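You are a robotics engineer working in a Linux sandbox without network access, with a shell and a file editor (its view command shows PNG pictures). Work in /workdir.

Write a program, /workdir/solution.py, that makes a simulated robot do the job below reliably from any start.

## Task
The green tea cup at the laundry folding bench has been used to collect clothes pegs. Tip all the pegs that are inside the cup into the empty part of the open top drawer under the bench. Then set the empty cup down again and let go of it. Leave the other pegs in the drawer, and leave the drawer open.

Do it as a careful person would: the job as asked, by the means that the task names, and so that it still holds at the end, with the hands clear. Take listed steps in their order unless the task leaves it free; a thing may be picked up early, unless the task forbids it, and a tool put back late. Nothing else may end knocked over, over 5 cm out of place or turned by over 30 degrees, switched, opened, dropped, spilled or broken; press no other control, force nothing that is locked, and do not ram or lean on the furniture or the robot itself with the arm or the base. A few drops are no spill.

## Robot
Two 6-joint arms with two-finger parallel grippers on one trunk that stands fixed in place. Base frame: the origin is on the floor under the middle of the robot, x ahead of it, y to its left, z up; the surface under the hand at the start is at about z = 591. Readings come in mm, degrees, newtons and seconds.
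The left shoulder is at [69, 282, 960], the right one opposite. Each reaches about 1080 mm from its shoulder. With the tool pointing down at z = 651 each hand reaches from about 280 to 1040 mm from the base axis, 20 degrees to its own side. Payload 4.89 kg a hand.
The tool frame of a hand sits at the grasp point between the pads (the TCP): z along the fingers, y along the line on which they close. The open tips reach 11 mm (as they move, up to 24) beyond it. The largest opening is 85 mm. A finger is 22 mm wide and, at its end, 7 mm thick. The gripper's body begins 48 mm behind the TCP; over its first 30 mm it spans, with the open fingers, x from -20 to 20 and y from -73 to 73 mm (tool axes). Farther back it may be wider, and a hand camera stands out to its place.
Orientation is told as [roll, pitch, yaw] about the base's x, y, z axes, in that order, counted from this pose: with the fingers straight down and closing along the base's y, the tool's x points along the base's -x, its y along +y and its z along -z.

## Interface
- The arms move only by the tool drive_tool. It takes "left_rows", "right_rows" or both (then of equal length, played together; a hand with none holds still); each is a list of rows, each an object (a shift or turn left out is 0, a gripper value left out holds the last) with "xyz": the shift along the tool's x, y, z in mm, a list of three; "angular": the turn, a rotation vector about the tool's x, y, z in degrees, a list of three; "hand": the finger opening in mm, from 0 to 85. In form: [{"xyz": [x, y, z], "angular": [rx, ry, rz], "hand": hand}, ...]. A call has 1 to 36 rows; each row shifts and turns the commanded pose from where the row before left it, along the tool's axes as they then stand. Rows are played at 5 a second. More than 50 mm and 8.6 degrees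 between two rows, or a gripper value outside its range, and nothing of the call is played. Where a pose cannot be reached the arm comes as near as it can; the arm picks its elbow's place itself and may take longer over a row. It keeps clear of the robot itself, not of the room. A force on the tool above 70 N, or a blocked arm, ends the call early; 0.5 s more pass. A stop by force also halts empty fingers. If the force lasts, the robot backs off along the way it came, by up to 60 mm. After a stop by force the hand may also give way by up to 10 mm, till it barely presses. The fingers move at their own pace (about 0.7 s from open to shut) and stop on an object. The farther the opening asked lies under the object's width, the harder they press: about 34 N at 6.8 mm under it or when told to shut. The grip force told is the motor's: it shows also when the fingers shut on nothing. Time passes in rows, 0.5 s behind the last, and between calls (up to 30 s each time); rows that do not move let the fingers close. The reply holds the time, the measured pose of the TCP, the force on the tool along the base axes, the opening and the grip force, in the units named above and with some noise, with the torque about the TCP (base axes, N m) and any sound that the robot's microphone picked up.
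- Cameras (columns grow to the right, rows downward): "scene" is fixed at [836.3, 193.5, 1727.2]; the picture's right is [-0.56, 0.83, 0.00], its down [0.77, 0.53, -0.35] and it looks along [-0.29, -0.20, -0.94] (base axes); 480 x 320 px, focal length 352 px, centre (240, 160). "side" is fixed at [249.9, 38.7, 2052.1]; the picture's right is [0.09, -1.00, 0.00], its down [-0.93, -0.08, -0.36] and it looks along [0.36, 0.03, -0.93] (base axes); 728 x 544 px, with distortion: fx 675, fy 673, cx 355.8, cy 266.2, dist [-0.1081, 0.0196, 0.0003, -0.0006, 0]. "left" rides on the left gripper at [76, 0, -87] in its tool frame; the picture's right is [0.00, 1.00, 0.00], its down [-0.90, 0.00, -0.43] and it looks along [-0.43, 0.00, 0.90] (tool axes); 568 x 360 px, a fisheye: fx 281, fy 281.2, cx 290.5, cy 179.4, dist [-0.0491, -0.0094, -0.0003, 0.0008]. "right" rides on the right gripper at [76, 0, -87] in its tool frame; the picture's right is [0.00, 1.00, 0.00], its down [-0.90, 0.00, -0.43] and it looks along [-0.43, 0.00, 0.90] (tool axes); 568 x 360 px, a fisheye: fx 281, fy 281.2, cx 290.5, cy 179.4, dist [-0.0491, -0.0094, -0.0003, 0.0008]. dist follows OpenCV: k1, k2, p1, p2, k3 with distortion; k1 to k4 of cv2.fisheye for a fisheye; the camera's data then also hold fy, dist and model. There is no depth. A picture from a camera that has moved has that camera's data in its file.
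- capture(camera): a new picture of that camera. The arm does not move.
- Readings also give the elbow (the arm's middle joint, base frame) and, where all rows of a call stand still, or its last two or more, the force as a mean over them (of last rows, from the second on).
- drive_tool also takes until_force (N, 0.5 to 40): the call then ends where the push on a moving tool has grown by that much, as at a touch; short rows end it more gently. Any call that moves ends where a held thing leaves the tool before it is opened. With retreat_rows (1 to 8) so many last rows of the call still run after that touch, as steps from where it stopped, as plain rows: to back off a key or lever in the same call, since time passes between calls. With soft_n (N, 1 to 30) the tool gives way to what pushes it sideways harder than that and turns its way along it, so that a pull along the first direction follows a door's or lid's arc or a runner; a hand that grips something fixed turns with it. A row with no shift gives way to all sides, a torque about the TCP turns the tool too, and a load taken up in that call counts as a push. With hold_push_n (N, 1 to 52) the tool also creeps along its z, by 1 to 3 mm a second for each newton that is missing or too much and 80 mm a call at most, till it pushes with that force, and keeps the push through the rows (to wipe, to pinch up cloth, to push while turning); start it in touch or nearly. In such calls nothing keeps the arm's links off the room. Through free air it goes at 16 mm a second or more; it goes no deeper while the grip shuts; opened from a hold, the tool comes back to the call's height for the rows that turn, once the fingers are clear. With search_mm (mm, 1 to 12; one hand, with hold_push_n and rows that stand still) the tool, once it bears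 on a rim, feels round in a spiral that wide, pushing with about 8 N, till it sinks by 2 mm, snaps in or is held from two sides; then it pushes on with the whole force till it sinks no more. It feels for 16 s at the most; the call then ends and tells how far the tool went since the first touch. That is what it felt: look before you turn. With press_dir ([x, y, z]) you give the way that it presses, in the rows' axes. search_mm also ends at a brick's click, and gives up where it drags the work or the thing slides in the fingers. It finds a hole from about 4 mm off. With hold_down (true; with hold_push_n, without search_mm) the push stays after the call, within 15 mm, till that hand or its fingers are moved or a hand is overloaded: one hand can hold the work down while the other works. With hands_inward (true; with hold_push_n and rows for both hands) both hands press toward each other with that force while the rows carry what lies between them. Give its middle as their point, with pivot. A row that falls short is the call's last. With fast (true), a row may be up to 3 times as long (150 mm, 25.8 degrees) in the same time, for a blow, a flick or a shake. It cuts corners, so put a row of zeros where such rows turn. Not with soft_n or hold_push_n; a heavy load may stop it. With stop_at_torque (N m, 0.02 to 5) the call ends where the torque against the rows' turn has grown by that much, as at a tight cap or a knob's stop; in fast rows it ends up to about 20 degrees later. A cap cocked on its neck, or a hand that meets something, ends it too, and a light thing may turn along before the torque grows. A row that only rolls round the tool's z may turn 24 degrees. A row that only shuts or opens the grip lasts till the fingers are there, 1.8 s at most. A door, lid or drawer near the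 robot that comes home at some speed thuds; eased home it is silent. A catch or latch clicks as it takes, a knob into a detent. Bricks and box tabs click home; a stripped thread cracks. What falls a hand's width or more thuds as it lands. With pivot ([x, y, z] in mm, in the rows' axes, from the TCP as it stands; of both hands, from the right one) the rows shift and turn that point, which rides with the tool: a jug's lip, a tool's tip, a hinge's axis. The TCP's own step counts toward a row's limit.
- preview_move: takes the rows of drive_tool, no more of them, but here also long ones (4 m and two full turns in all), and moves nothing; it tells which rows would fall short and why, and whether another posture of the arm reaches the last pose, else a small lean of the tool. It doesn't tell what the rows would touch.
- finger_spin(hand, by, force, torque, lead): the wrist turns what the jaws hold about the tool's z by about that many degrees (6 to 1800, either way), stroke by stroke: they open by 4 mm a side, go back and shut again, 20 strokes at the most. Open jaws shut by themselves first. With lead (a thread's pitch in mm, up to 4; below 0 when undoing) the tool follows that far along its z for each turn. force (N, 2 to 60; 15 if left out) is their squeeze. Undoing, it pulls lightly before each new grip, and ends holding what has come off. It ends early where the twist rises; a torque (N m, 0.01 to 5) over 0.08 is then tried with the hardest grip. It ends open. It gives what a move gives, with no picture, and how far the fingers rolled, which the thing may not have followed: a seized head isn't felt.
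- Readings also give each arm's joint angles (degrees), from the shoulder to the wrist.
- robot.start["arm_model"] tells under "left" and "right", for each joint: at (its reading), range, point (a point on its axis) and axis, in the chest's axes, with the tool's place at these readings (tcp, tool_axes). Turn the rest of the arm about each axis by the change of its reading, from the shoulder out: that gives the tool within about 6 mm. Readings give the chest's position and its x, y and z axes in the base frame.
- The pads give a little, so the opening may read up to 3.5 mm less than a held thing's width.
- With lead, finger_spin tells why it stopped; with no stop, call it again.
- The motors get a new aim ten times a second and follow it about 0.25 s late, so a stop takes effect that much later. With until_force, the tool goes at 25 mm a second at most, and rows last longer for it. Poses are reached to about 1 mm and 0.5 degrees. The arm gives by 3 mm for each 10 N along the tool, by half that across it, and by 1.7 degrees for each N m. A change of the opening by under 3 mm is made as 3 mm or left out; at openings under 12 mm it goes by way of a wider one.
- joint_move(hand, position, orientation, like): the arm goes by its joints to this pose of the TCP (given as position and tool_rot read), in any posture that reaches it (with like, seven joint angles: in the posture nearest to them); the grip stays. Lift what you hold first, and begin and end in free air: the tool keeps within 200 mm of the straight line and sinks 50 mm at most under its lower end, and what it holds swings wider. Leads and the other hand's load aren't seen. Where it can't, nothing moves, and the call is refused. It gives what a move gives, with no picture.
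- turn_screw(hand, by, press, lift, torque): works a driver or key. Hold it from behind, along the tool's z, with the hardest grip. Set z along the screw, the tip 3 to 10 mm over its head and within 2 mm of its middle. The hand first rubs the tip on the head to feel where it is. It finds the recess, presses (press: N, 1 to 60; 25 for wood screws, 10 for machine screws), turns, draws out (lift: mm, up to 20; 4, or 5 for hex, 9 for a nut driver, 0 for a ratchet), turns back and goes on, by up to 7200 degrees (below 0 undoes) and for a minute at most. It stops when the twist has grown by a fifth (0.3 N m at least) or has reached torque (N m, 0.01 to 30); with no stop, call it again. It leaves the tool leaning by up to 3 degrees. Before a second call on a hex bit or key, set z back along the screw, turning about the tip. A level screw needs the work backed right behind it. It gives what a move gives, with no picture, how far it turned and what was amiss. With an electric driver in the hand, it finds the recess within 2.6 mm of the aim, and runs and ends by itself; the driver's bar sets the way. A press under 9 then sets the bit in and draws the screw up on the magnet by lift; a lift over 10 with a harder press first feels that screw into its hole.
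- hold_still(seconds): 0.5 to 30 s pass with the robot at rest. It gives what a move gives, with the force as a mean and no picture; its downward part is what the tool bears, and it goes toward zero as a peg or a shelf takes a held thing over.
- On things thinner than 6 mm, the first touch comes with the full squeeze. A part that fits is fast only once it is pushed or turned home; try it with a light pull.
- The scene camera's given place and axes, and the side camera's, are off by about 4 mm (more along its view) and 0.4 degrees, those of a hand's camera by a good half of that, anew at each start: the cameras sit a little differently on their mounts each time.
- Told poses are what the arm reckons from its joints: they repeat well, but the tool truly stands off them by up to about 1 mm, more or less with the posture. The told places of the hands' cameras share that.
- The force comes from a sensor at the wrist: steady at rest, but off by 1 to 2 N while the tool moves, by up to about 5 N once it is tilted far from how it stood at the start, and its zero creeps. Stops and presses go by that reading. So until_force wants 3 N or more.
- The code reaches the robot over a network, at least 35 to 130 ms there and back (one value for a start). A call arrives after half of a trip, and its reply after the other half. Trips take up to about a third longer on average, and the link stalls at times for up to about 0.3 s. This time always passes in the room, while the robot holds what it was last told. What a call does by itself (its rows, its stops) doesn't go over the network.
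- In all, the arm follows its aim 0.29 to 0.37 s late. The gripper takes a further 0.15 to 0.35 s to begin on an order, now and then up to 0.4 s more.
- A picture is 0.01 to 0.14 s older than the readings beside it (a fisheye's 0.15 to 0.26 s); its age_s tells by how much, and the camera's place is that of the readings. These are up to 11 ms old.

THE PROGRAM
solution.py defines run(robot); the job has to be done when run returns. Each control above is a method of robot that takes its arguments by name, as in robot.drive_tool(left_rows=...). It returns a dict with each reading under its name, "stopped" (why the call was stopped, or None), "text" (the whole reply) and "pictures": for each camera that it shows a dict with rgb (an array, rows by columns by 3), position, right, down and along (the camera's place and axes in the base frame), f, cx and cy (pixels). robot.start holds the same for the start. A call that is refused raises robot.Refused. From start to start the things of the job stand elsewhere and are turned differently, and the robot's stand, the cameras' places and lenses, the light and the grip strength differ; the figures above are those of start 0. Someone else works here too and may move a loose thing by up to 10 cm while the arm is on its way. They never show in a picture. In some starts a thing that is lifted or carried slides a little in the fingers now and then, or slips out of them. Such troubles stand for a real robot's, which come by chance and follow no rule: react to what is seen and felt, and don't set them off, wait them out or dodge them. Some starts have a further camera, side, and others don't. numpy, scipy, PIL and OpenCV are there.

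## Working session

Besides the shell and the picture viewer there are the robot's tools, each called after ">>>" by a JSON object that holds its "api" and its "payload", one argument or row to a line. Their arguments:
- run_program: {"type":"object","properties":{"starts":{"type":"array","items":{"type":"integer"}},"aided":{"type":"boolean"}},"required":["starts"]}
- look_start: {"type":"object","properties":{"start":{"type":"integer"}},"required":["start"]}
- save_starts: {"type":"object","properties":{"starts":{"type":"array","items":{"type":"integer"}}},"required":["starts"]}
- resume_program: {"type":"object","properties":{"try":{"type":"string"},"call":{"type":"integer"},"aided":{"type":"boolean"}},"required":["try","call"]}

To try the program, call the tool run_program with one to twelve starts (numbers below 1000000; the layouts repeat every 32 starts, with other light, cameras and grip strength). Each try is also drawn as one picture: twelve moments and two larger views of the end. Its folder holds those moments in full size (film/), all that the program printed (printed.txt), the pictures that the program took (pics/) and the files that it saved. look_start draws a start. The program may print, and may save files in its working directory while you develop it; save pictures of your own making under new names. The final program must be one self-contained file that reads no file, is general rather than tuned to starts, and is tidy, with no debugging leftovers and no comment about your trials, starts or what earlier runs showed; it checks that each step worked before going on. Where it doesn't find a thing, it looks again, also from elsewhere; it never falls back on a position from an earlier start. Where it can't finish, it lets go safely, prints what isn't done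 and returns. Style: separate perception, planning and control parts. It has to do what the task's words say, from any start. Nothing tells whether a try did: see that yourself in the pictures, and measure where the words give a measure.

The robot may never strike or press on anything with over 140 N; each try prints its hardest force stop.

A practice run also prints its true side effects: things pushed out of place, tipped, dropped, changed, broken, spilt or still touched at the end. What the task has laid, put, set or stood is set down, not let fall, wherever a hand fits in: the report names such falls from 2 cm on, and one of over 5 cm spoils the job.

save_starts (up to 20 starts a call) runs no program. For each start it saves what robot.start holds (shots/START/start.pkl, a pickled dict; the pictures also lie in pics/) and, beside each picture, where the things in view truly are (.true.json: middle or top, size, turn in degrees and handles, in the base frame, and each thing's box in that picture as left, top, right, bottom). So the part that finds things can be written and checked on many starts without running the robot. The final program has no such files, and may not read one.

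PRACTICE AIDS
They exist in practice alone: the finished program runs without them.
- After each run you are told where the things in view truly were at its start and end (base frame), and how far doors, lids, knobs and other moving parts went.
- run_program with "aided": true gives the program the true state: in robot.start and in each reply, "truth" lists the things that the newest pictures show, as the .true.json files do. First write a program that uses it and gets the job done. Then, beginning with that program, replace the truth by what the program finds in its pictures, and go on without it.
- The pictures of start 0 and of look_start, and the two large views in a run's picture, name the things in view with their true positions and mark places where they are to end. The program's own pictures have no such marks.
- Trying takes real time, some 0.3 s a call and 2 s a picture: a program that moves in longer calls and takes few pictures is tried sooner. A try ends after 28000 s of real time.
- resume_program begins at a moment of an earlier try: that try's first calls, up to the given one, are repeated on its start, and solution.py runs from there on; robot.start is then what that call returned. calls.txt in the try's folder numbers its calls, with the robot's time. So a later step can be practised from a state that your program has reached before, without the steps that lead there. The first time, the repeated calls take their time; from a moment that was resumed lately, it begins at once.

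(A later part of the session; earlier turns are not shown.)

View /workdir/v/m_scene.png

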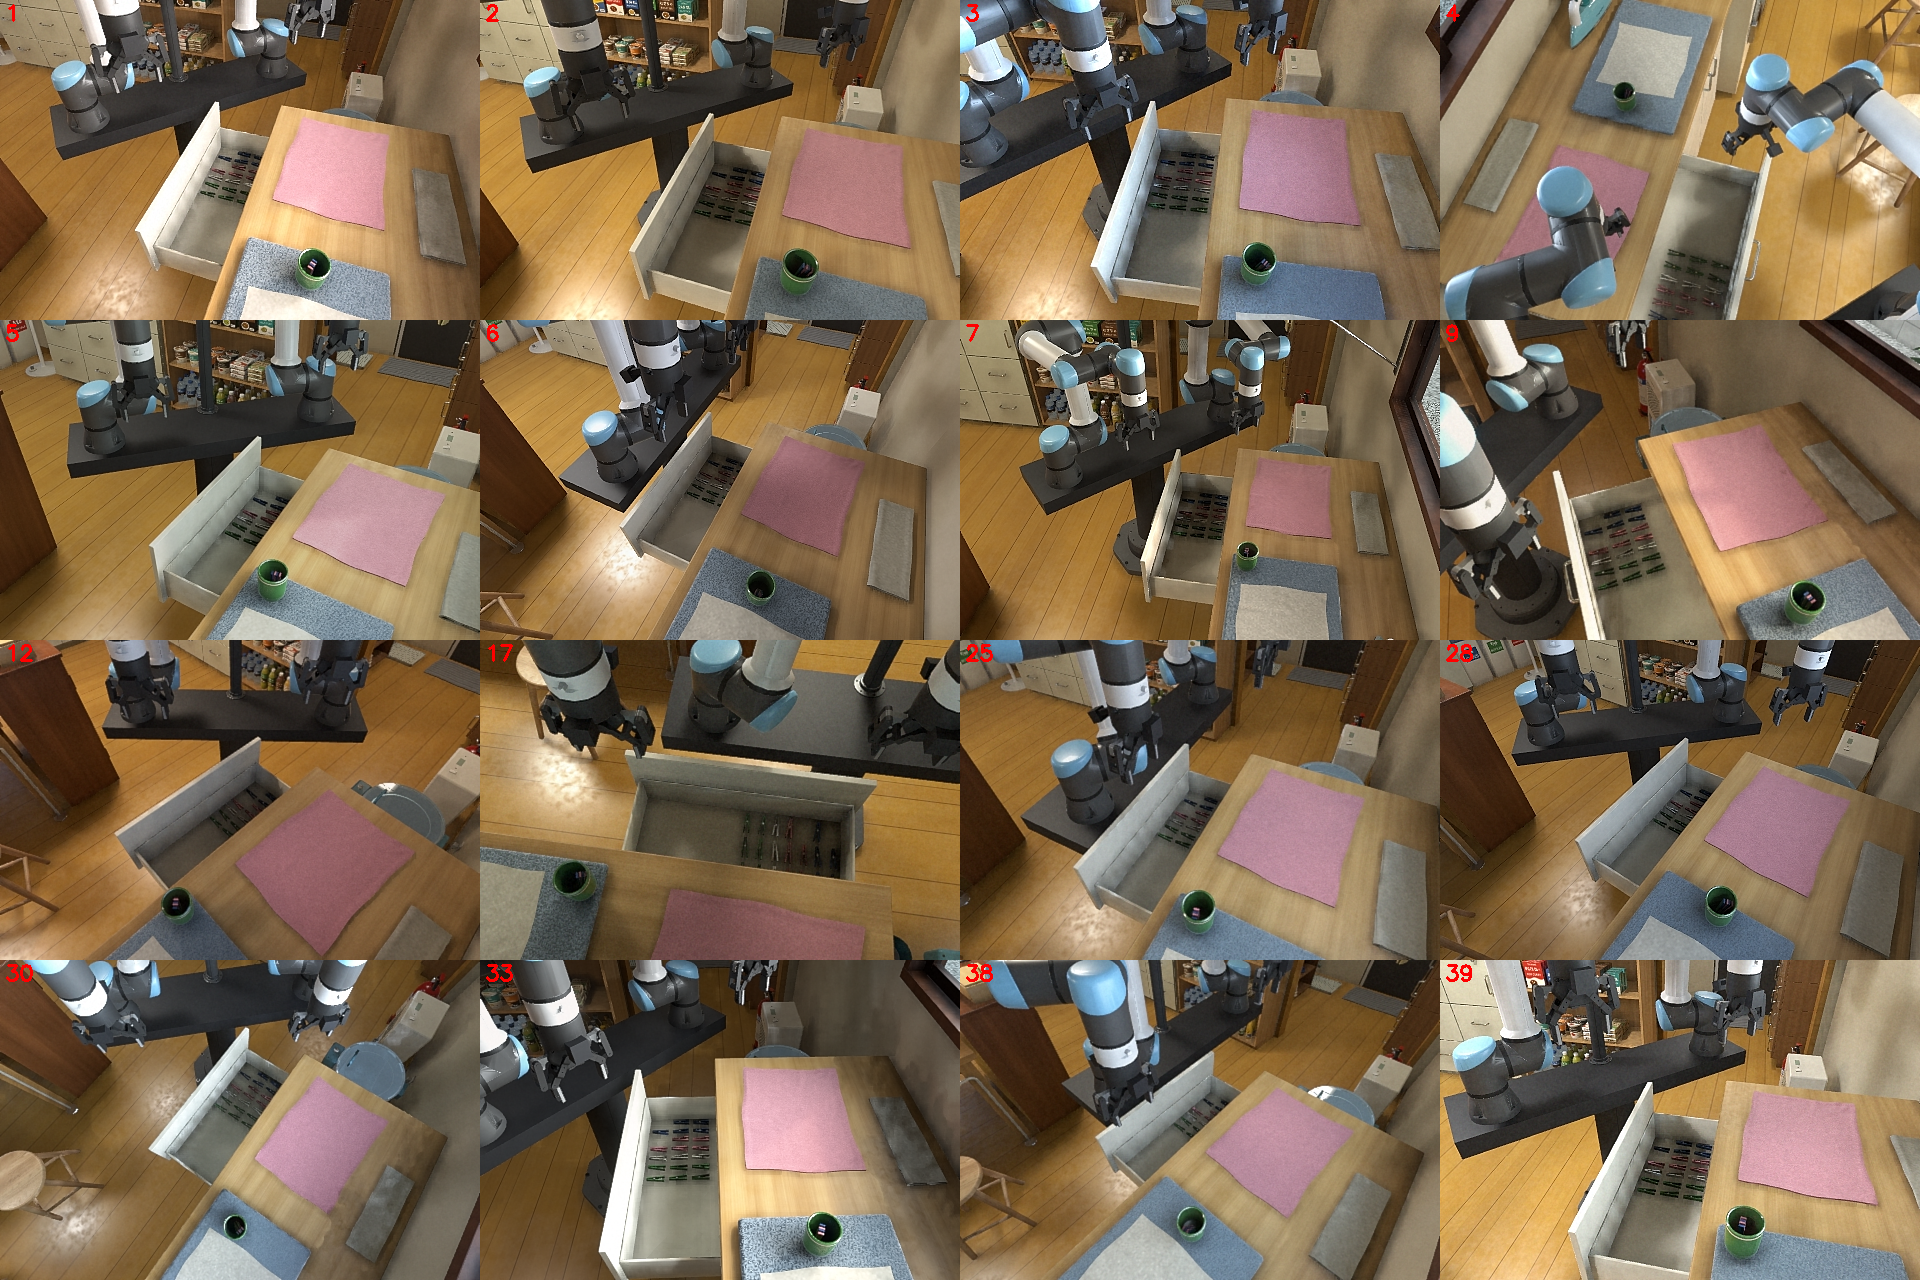

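View /workdir/v/m_side.png

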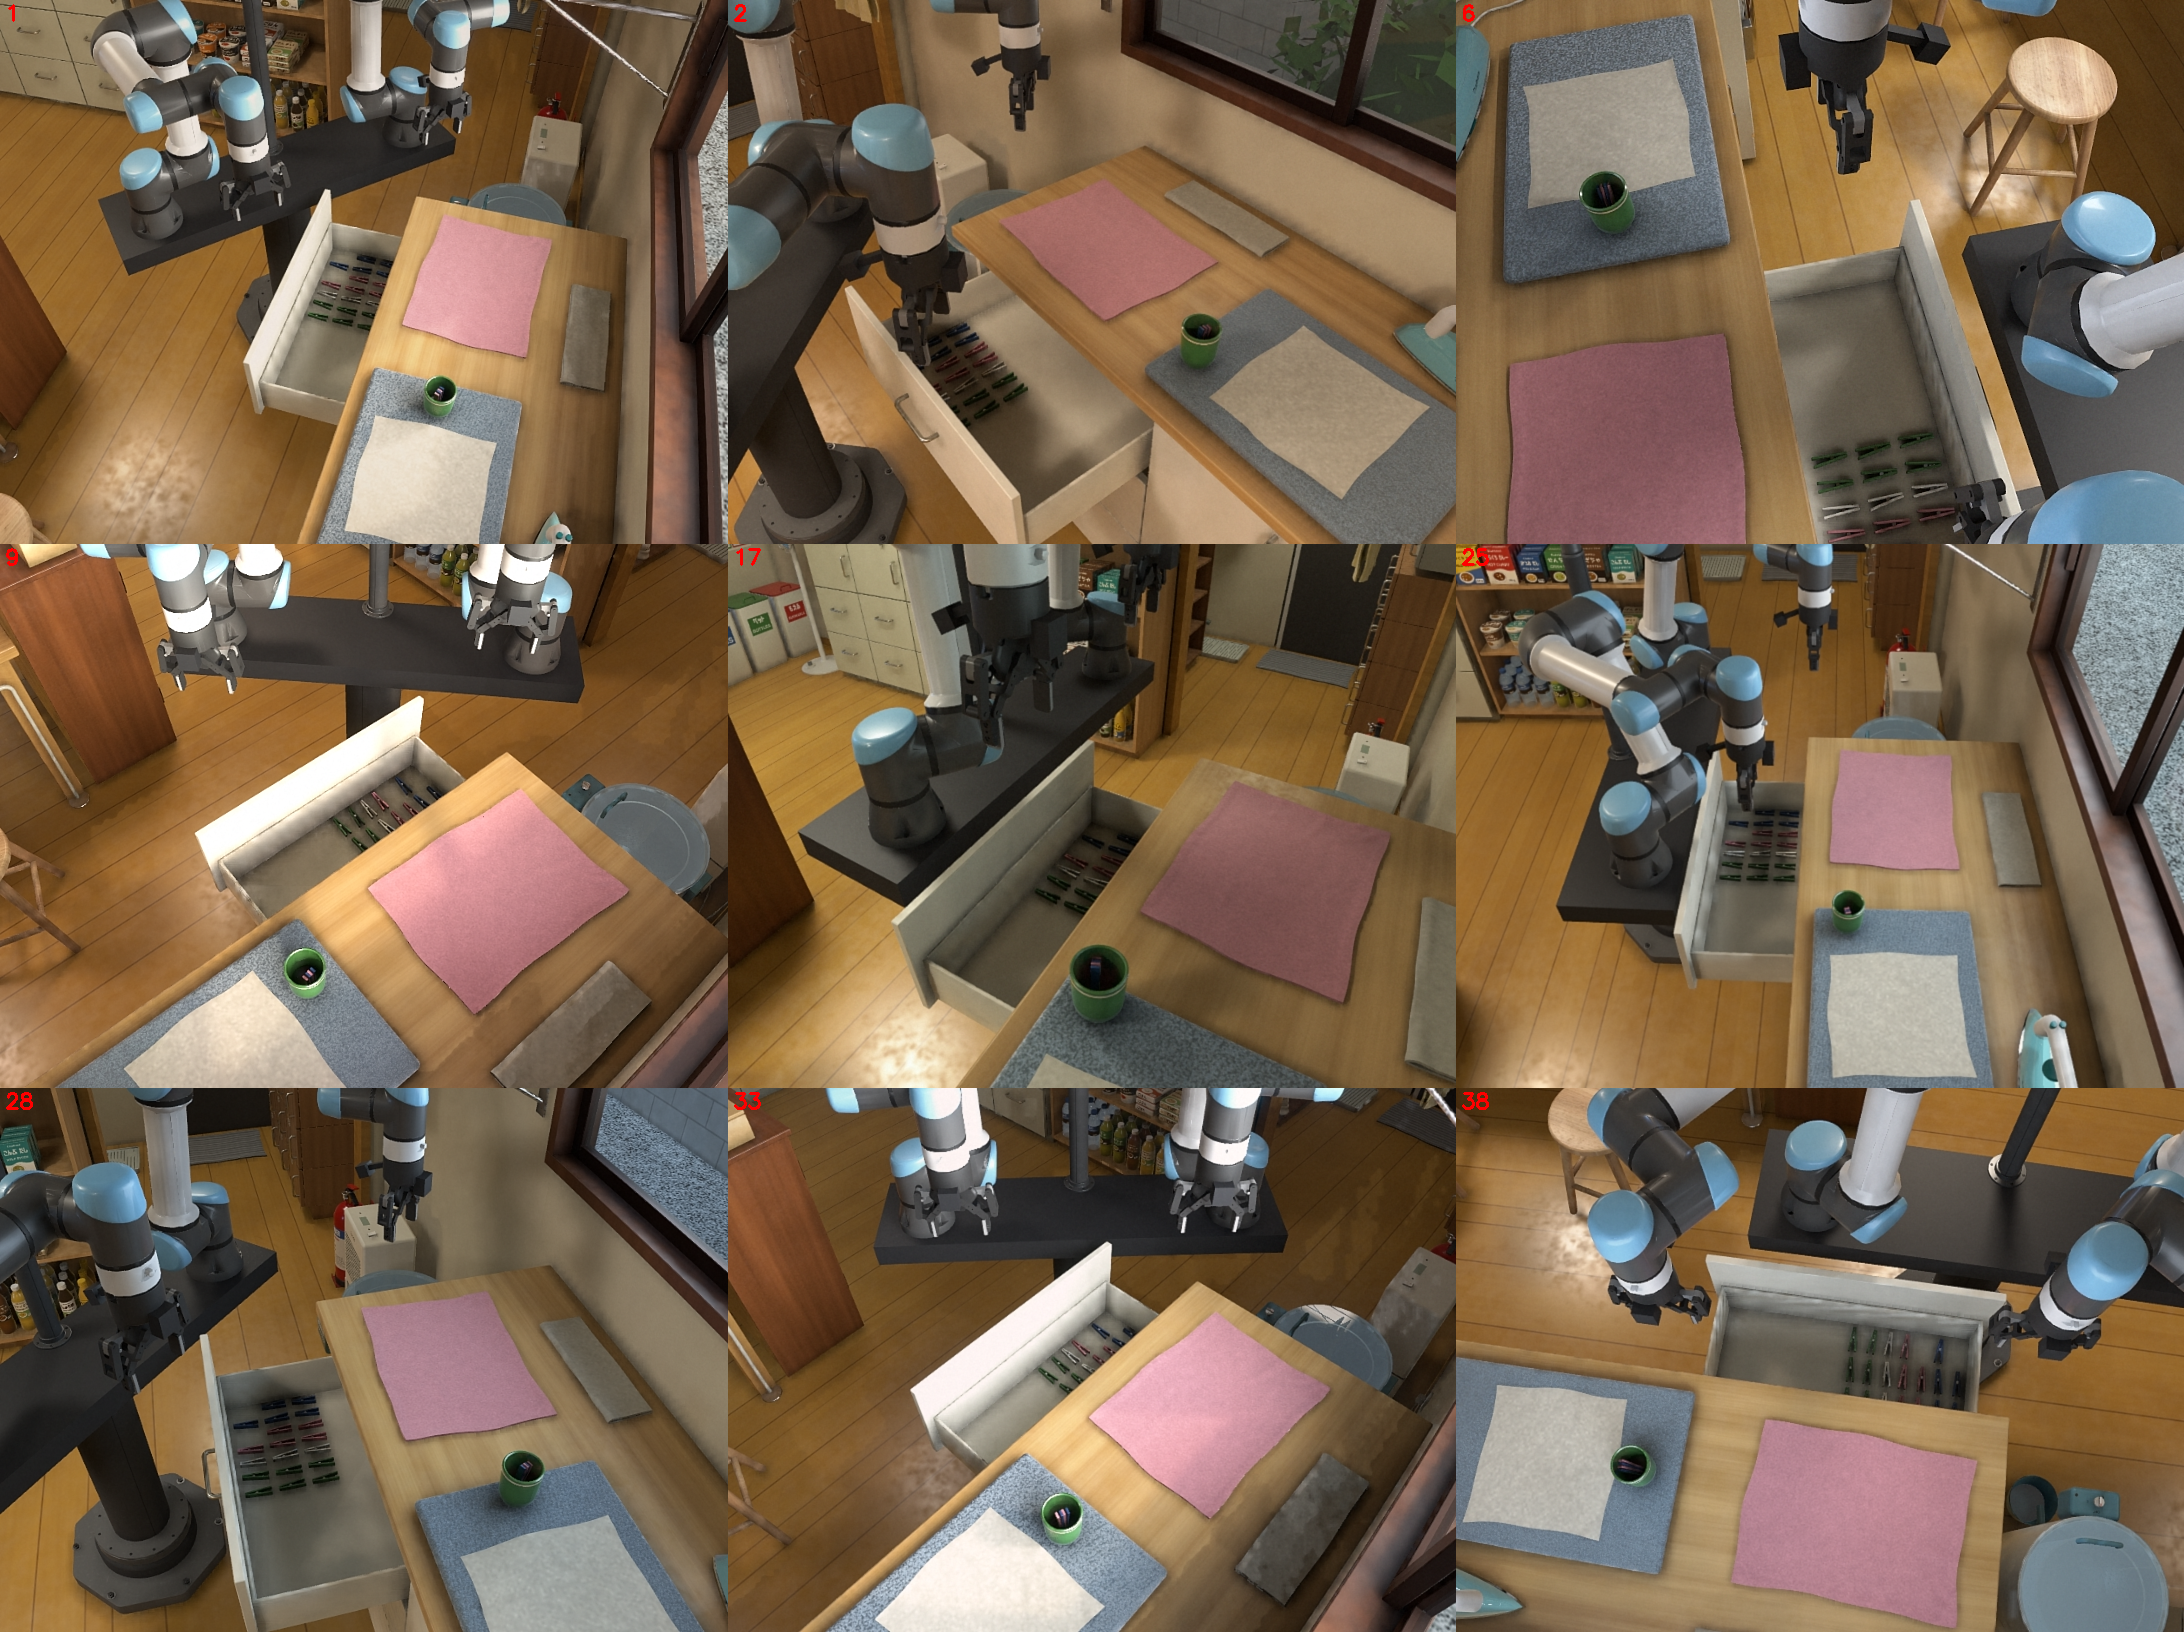

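```bash
cd /workdir; cat > tools/cam.py <<'E'
import pickle,json,glob,numpy as np,cv2
def load(i): return pickle.load(open(f'/workdir/shots/{i}/start.pkl','rb'))
def truth(i):
    th={}
    for f in glob.glob(f'/workdir/shots/{i}/pics/*.true.json'):
        for t in json.load(open(f))['things']: th[t['name']]=t
    return th
def proj(p,X):
    X=np.asarray(X,float)-np.asarray(p['position'])
    x=X@np.asarray(p['right']);y=X@np.asarray(p['down']);z=X@np.asarray(p['along'])
    m=p.get('model'); fy=p.get('fy',p['f'])
    if m=='fisheye':
        r=np.hypot(x,y)+1e-9; th=np.arctan2(r,z); k=p['dist']; t2=th*th
        d=th*(1+t2*(k[0]+t2*(k[1]+t2*(k[2]+t2*k[3]))))
        u,v=x/r*d,y/r*d
        u=np.where(th>1.35,1e4,u)
    else:
        u,v=x/z,y/z
        if m:
            k1,k2,p1,p2,k3=p['dist']; r2=u*u+v*v; s=1+r2*(k1+r2*(k2+r2*k3))
            u,v=u*s+2*p1*u*v+p2*(r2+2*u*u),v*s+p1*(r2+2*v*v)+2*p2*u*v
    return np.stack([u*p['f']+p['cx'],v*fy+p['cy']],-1)
def ray(p,uv):
    uv=np.asarray(uv,float).reshape(-1,1,2)
    K=np.array([[p['f'],0,p['cx']],[0,p.get('fy',p['f']),p['cy']],[0,0,1]])
    m=p.get('model')
    if m=='fisheye': n=cv2.fisheye.undistortPoints(uv,K,np.array(p['dist'],float))
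    else: n=cv2.undistortPoints(uv,K,np.array(p['dist'],float) if m else None)
    n=n.reshape(-1,2)
    d=n[:,:1]*np.array(p['right'])+n[:,1:]*np.array(p['down'])+np.array(p['along'])
    return d/np.linalg.norm(d,axis=1,keepdims=True)
def frame(i):
    d=truth(i)['laundry chest top drawer']
    o=np.array(d['handles'][0]); o[2]=0
    a=-np.array(d['axis']); a/=np.linalg.norm(a)
    return o,np.array([a,np.cross([0,0,1],a),[0,0,1]]).T
E
cat > tools/t1.py <<'E'
import sys; sys.path.insert(0,'tools')
from cam import *
for i in range(32):
    o,R=frame(i); c=truth(i)['tea cup']['centre']
    print(i,'cup in bench',np.round(R.T@(c-o)),'robot',np.round(R.T@(-o)))
for i,c in [(28,'side'),(2,'side'),(6,'side'),(25,'side')]:
    p=load(i)['pictures'][c]
    cv2.imwrite(f'v/big{i}.png',cv2.resize(p['rgb'][...,::-1],None,fx=2,fy=2,interpolation=cv2.INTER_CUBIC))
E
python3 tools/t1.py
```

```text
0 cup in bench [ 436. -308.  911.] robot [-198.  361.    0.]
1 cup in bench [ 503. -339.  911.] robot [-148.  410.    0.]
2 cup in bench [ 426. -320.  911.] robot [-198.  410.    0.]
3 cup in bench [ 414. -308.  911.] robot [-198.  361.    0.]
4 cup in bench [ 513. -329.  911.] robot [-148.  410.    0.]
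5 cup in bench [ 412. -332.  911.] robot [-198.  361.    0.]
6 cup in bench [ 506. -340.  911.] robot [-198.  310.    0.]
7 cup in bench [ 389. -321.  911.] robot [-148.  410.    0.]
8 cup in bench [ 428. -306.  911.] robot [-198.  361.    0.]
9 cup in bench [ 457. -333.  911.] robot [-247.  410.    0.]
10 cup in bench [ 391. -316.  911.] robot [-198.  361.    0.]
11 cup in bench [ 470. -322.  911.] robot [-198.  361.    0.]
12 cup in bench [ 383. -315.  911.] robot [-198.  410.    0.]
13 cup in bench [ 482. -336.  911.] robot [-198.  410.    0.]
14 cup in bench [ 513. -336.  911.] robot [-198.  410.    0.]
15 cup in bench [ 477. -303.  911.] robot [-198.  410.    0.]
16 cup in bench [ 426. -302.  911.] robot [-198.  410.    0.]
17 cup in bench [ 399. -308.  911.] robot [-198.  310.    0.]
18 cup in bench [ 429. -310.  911.] robot [-198.  361.    0.]
19 cup in bench [ 383. -313.  911.] robot [-247.  410.    0.]
20 cup in bench [ 461. -304.  911.] robot [-247.  410.    0.]
21 cup in bench [ 385. -316.  911.] robot [-198.  361.    0.]
22 cup in bench [ 497. -312.  911.] robot [-148.  410.    0.]
23 cup in bench [ 394. -302.  911.] robot [-148.  410.    0.]
24 cup in bench [ 413. -317.  911.] robot [-247.  410.    0.]
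25 cup in bench [ 413. -318.  911.] robot [-148.  310.    0.]
26 cup in bench [ 508. -332.  911.] robot [-148.  410.    0.]
27 cup in bench [ 442. -343.  911.] robot [-198.  410.    0.]
28 cup in bench [ 510. -310.  911.] robot [-248.  360.    0.]
29 cup in bench [ 431. -337.  911.] robot [-247.  410.    0.]
30 cup in bench [ 440. -339.  911.] robot [-198.  410.    0.]
31 cup in bench [ 404. -307.  911.] robot [-198.  410.    0.]
```

View /workdir/v/big2.png

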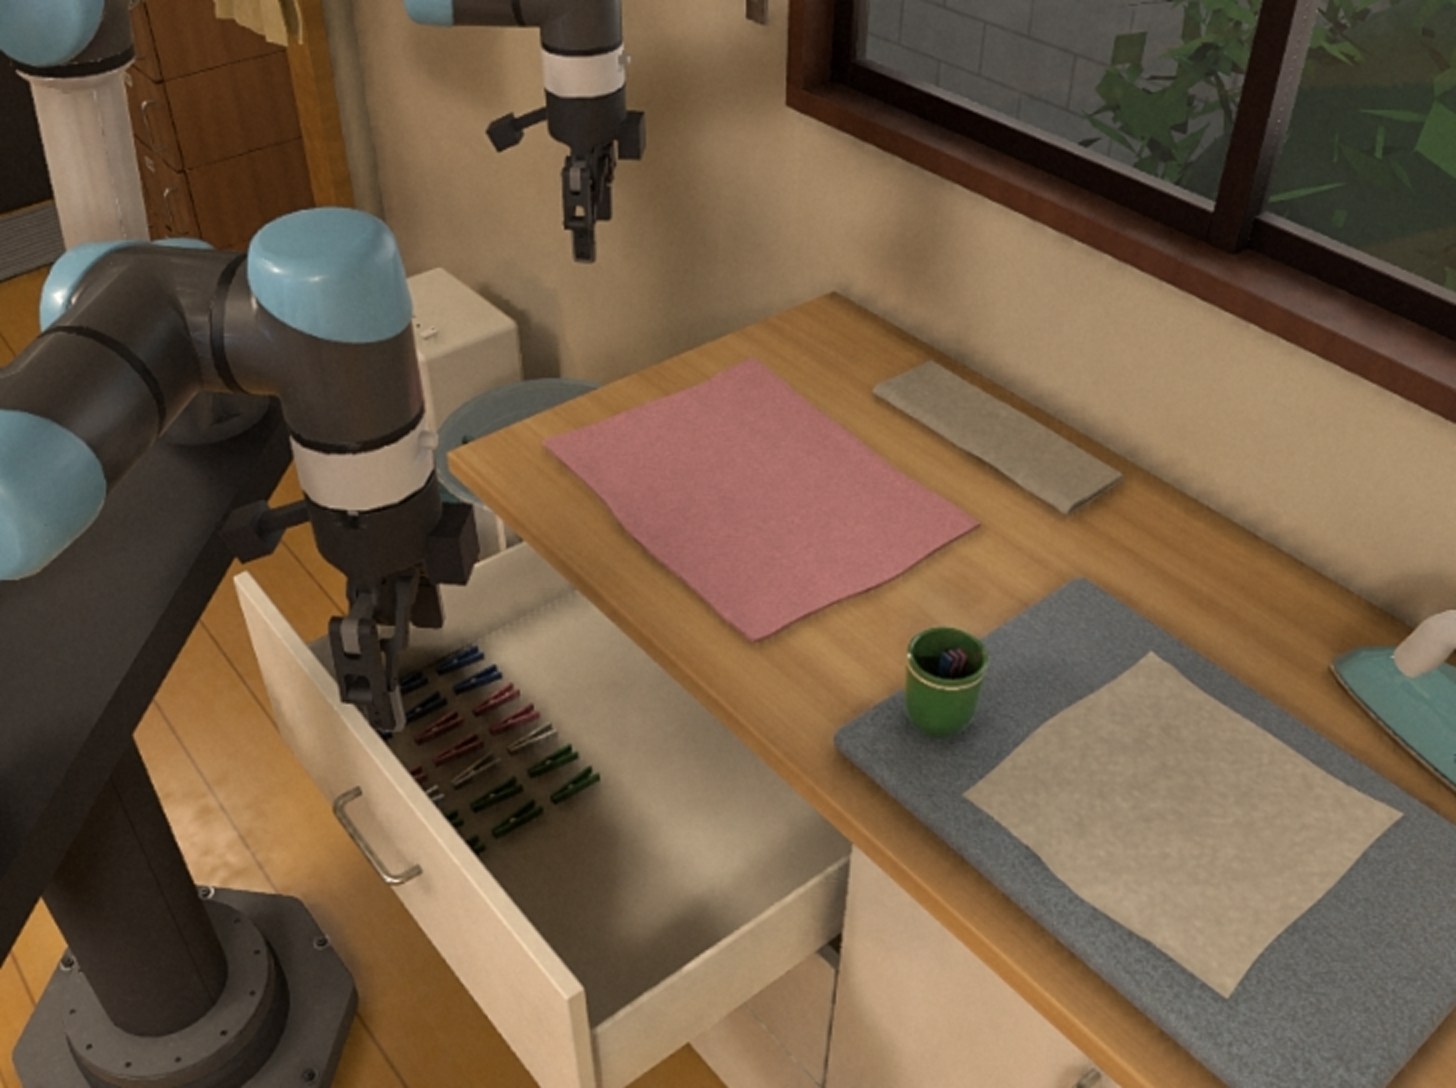

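View /workdir/v/big28.png

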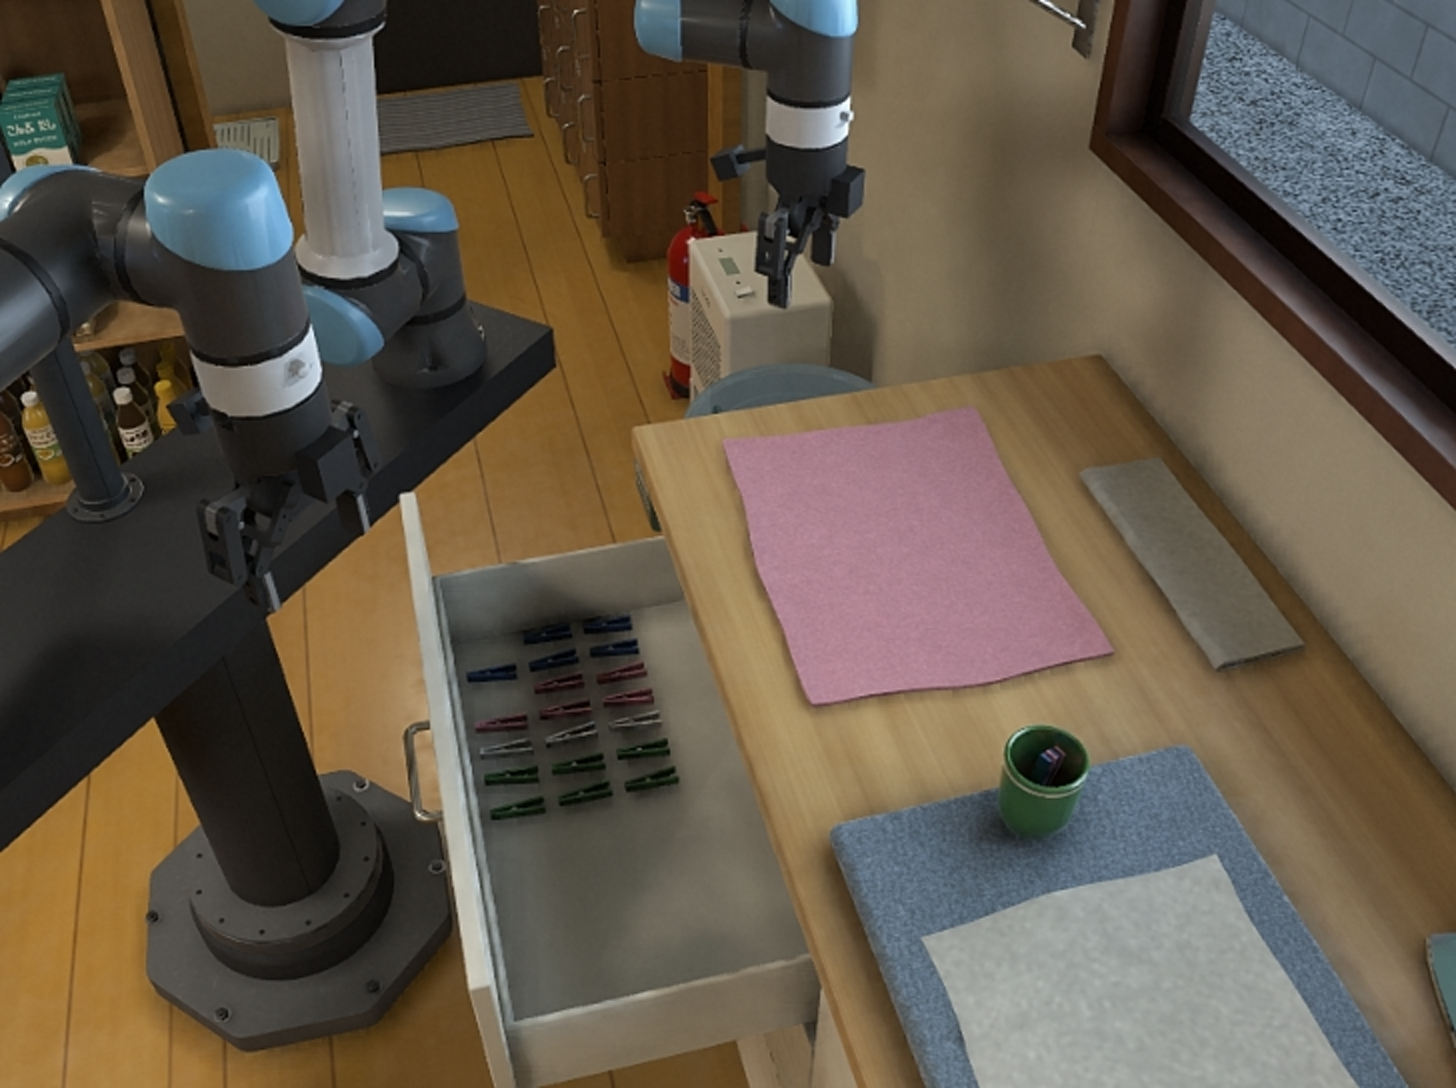

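```bash
cd /workdir; cat > tools/t2.py <<'E'
import sys; sys.path.insert(0,'tools')
from cam import *
def r(i,c,uv):
    p=load(i)['pictures'][c]; o,R=frame(i)
    return R.T@(p['position']-o),R.T@ray(p,[(uv[0]-.5)/2,(uv[1]-.5)/2])[0]
def tri(rs):
    A=np.zeros((3,3));b=np.zeros(3)
    for o,d in rs:
        P=np.eye(3)-np.outer(d,d);A+=P;b+=P@o
    x=np.linalg.solve(A,b); return np.round(x),np.round([np.linalg.norm(np.cross(x-o,d)) for o,d in rs],1)
for n,a,b in [('FL out',(235,578),(400,495)),('FL in',(250,573),(414,492)),('FR out',(565,997),(470,991)),('FR in',(582,990),(489,987)),('side R front',(591,1030),(506,1024)),('bench FL',(450,452),(634,427)),('bench BL',(835,292),(1102,354)),('peg',(575,785),(652,778)),('peg2',(517,820),(585,793)),('pad FL',(836,738),(832,828)),('pad BL',(1083,577),(1187,745))]:
    print(n,*tri([r(2,'side',a),r(28,'side',b)]))
def ortho(i,c,z,x0=-100,x1=1000,y0=-900,y1=500):
    p=load(i)['pictures'][c]; o,R=frame(i)
    xs=np.arange(x1,x0,-1.5); ys=np.arange(y1,y0,-1.5)
    X,Y=np.meshgrid(xs,ys,indexing='ij')
    P=np.stack([X,Y,X*0+z],-1)@R.T+o
    uv=proj(p,P).astype(np.float32)
    im=cv2.remap(p['rgb'][...,::-1],uv[...,0],uv[...,1],cv2.INTER_LINEAR)
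    for x in range(x0,x1,100):
        cv2.line(im,(0,int((x1-x)/1.5)),(2000,int((x1-x)/1.5)),(255,255,0),1); cv2.putText(im,str(x),(0,int((x1-x)/1.5)),0,.4,(0,0,255))
    for y in range(y0,y1,100):
        cv2.line(im,(int((y1-y)/1.5),0),(int((y1-y)/1.5),2000),(255,255,0),1); cv2.putText(im,str(y),(int((y1-y)/1.5),10),0,.4,(0,0,255))
    return im
cv2.imwrite('v/o.png',np.vstack([np.hstack([ortho(0,'side',850),ortho(0,'side',650)]),np.hstack([ortho(0,'side',750),ortho(0,'right',750)])]))
E
python3 tools/t2.py
```

```text
FL out [ 33. 321. 811.] [3.4 3.4]
FL in [ 49. 318. 812.] [4.6 4.6]
FR out [  32. -313.  808.] [0.5 0.5]
FR in [  47. -313.  805.] [1.9 1.9]
side R front [  54. -308.  731.] [2.1 2.1]
bench FL [310. 333. 844.] [4. 4.]
bench BL [917. 344. 835.] [5.6 5.6]
peg [253.  26. 588.] [4.5 4.5]
peg2 [177.  26. 586.] [4.5 4.5]
pad FL [ 348. -273.  860.] [4.2 4.2]
pad BL [ 679. -276.  868.] [3.7 3.7]
```

View /workdir/v/o.png

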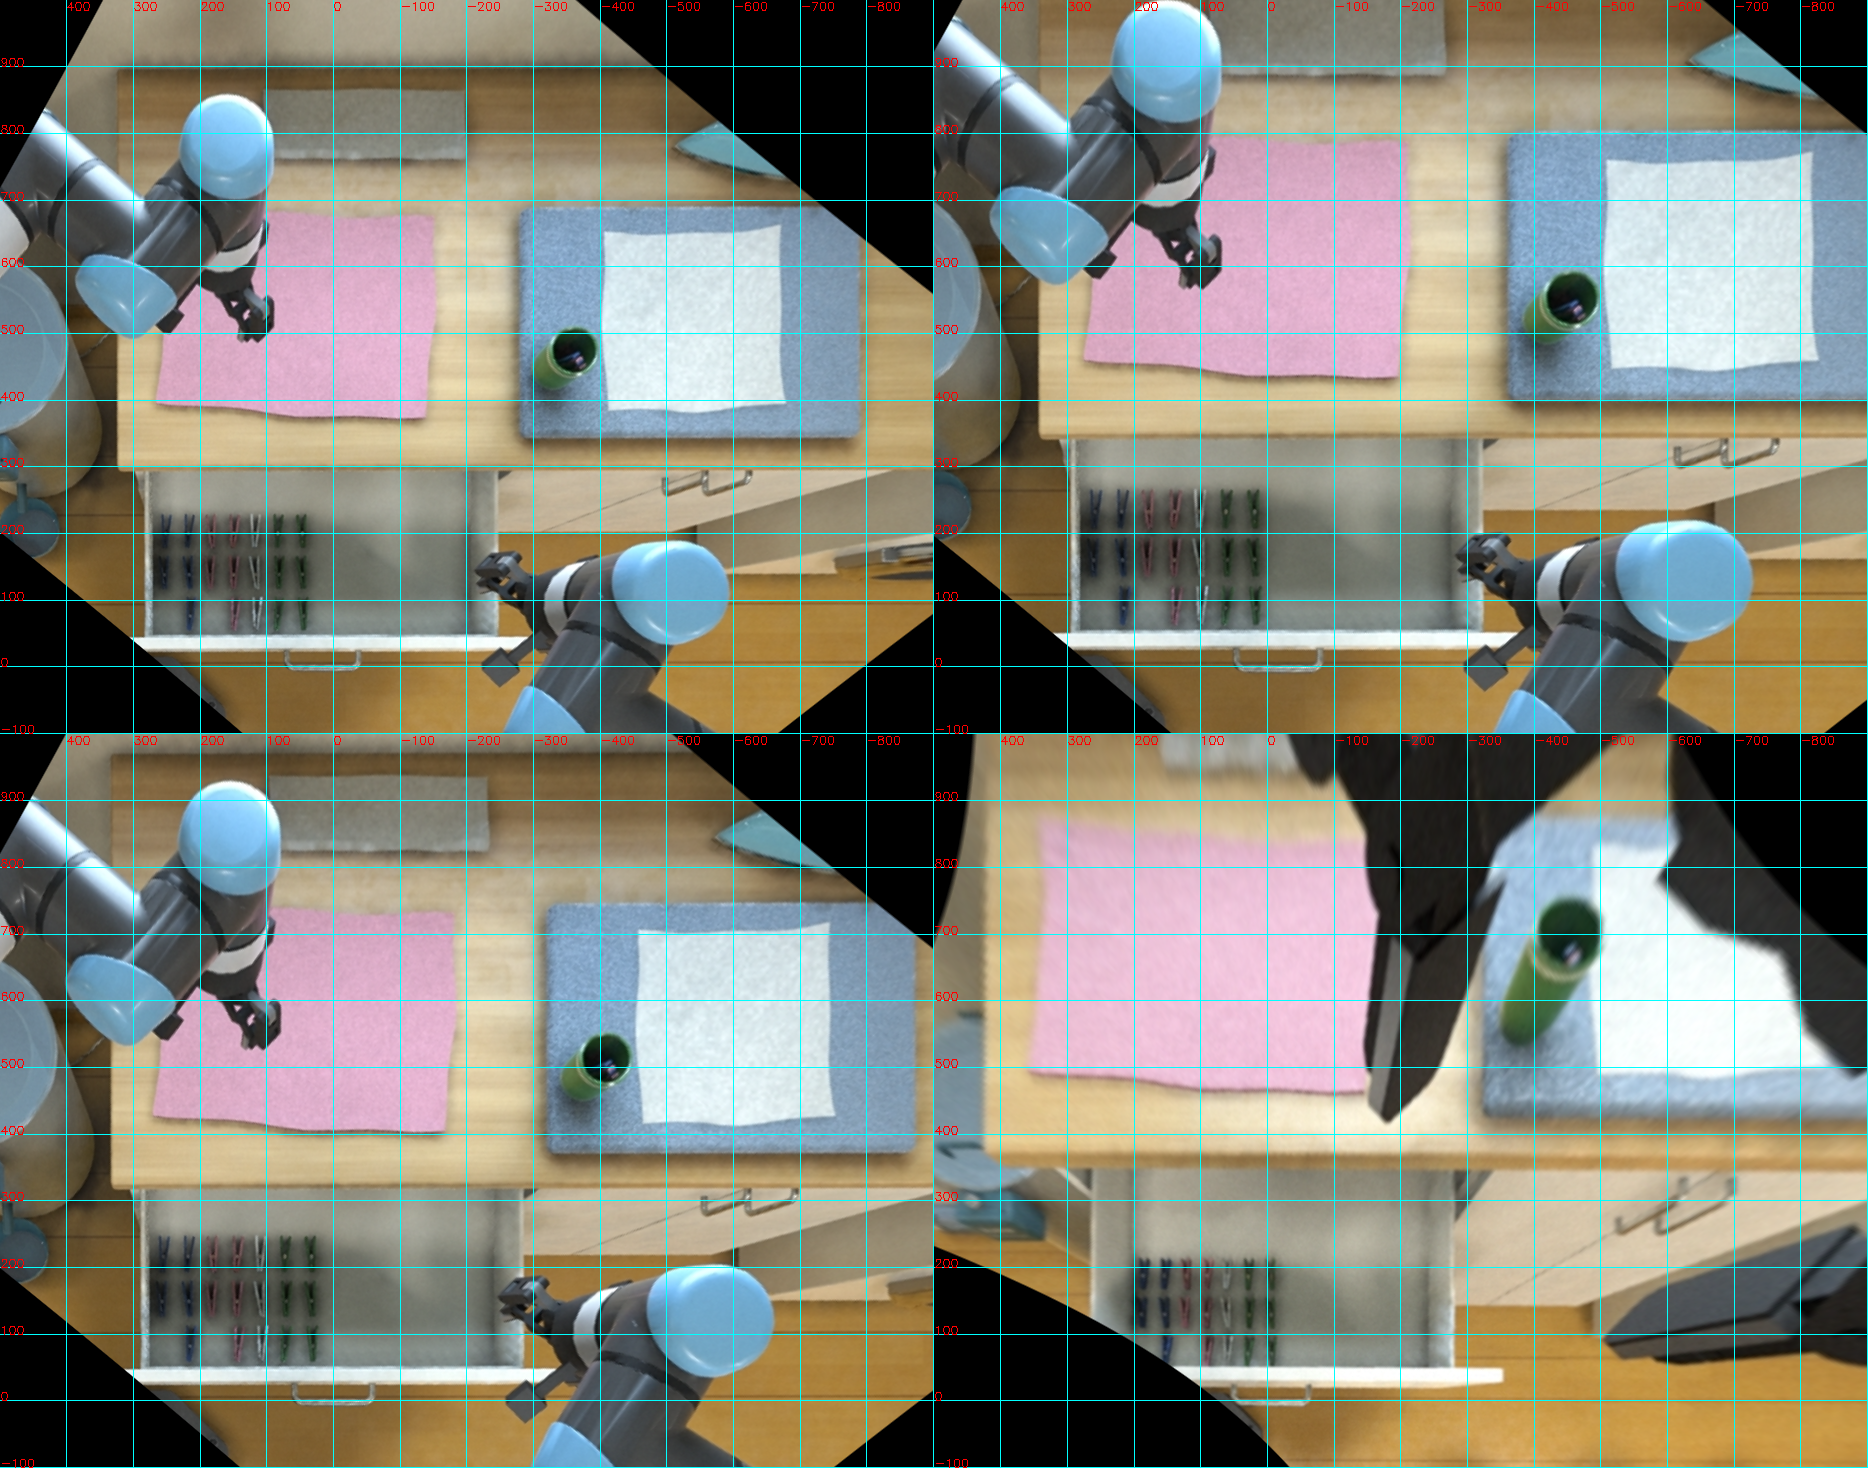

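```bash
cd /workdir; cat > tools/t3.py <<'E'
import sys; sys.path.insert(0,'tools')
from cam import *
# rectify gripper side view on tool xz plane
out=[]
for i in range(40):
  s=load(i)
  for c in('side','scene'):
    p=s['pictures'][c]
    for h in('left','right'):
        T=np.array(s[h+'_position']); d=T+[0,0,90]-p['position']; dist=np.linalg.norm(d); d/=dist
        uv=proj(p,T+[0,0,130]); H,W=p['rgb'].shape[:2]
        if 20<uv[0]<W-20 and 20<uv[1]<H: out.append((abs(d[1]),i,c,h,round(dist),np.round(d,2),p['f']))
out.sort(key=lambda t:-t[0])
ims=[]
for o in out[:6]:
    print(o); _,i,c,h=o[:4]; s=load(i); p=s['pictures'][c]; T=np.array(s[h+'_position'])
    xs=np.arange(-130,130,.5); zs=np.arange(330,-40,-.5)
    Z,X=np.meshgrid(zs,xs,indexing='ij')
    uv=proj(p,np.stack([-X,0*X,Z],-1)+T).astype(np.float32)
    im=cv2.remap(p['rgb'][...,::-1],uv[...,0],uv[...,1],cv2.INTER_CUBIC)
    im=(255*(im/255.)**.6).astype(np.uint8)
    for x in range(-100,101,50): cv2.line(im,((x+130)*2,0),((x+130)*2,999),(0,255,255),1)
    for z in range(0,330,50): cv2.line(im,(0,(330-z)*2),(999,(330-z)*2),(0,255,255),1)
    ims.append(im)
cv2.imwrite('v/g.png',np.vstack([np.hstack(ims[:3]),np.hstack(ims[3:])]))
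E
python3 tools/t3.py
```

```text
(np.float64(0.9353933450312073), 30, 'side', 'left', 1047, array([-0.32,  0.94, -0.14]), 606.1)
(np.float64(0.8998799128586183), 2, 'side', 'left', 1336, array([-0.19,  0.9 , -0.39]), 675.0)
(np.float64(0.8620647589698665), 25, 'side', 'left', 1632, array([-0.03,  0.86, -0.51]), 675.0)
(np.float64(0.7973736453384365), 28, 'side', 'left', 1299, array([-0.39,  0.8 , -0.46]), 675.0)
(np.float64(0.7952323648261084), 3, 'side', 'left', 1575, array([-0.12,  0.8 , -0.59]), 675.0)
(np.float64(0.7833540007168848), 30, 'side', 'right', 614, array([-0.6 ,  0.78, -0.17]), 606.1)
```

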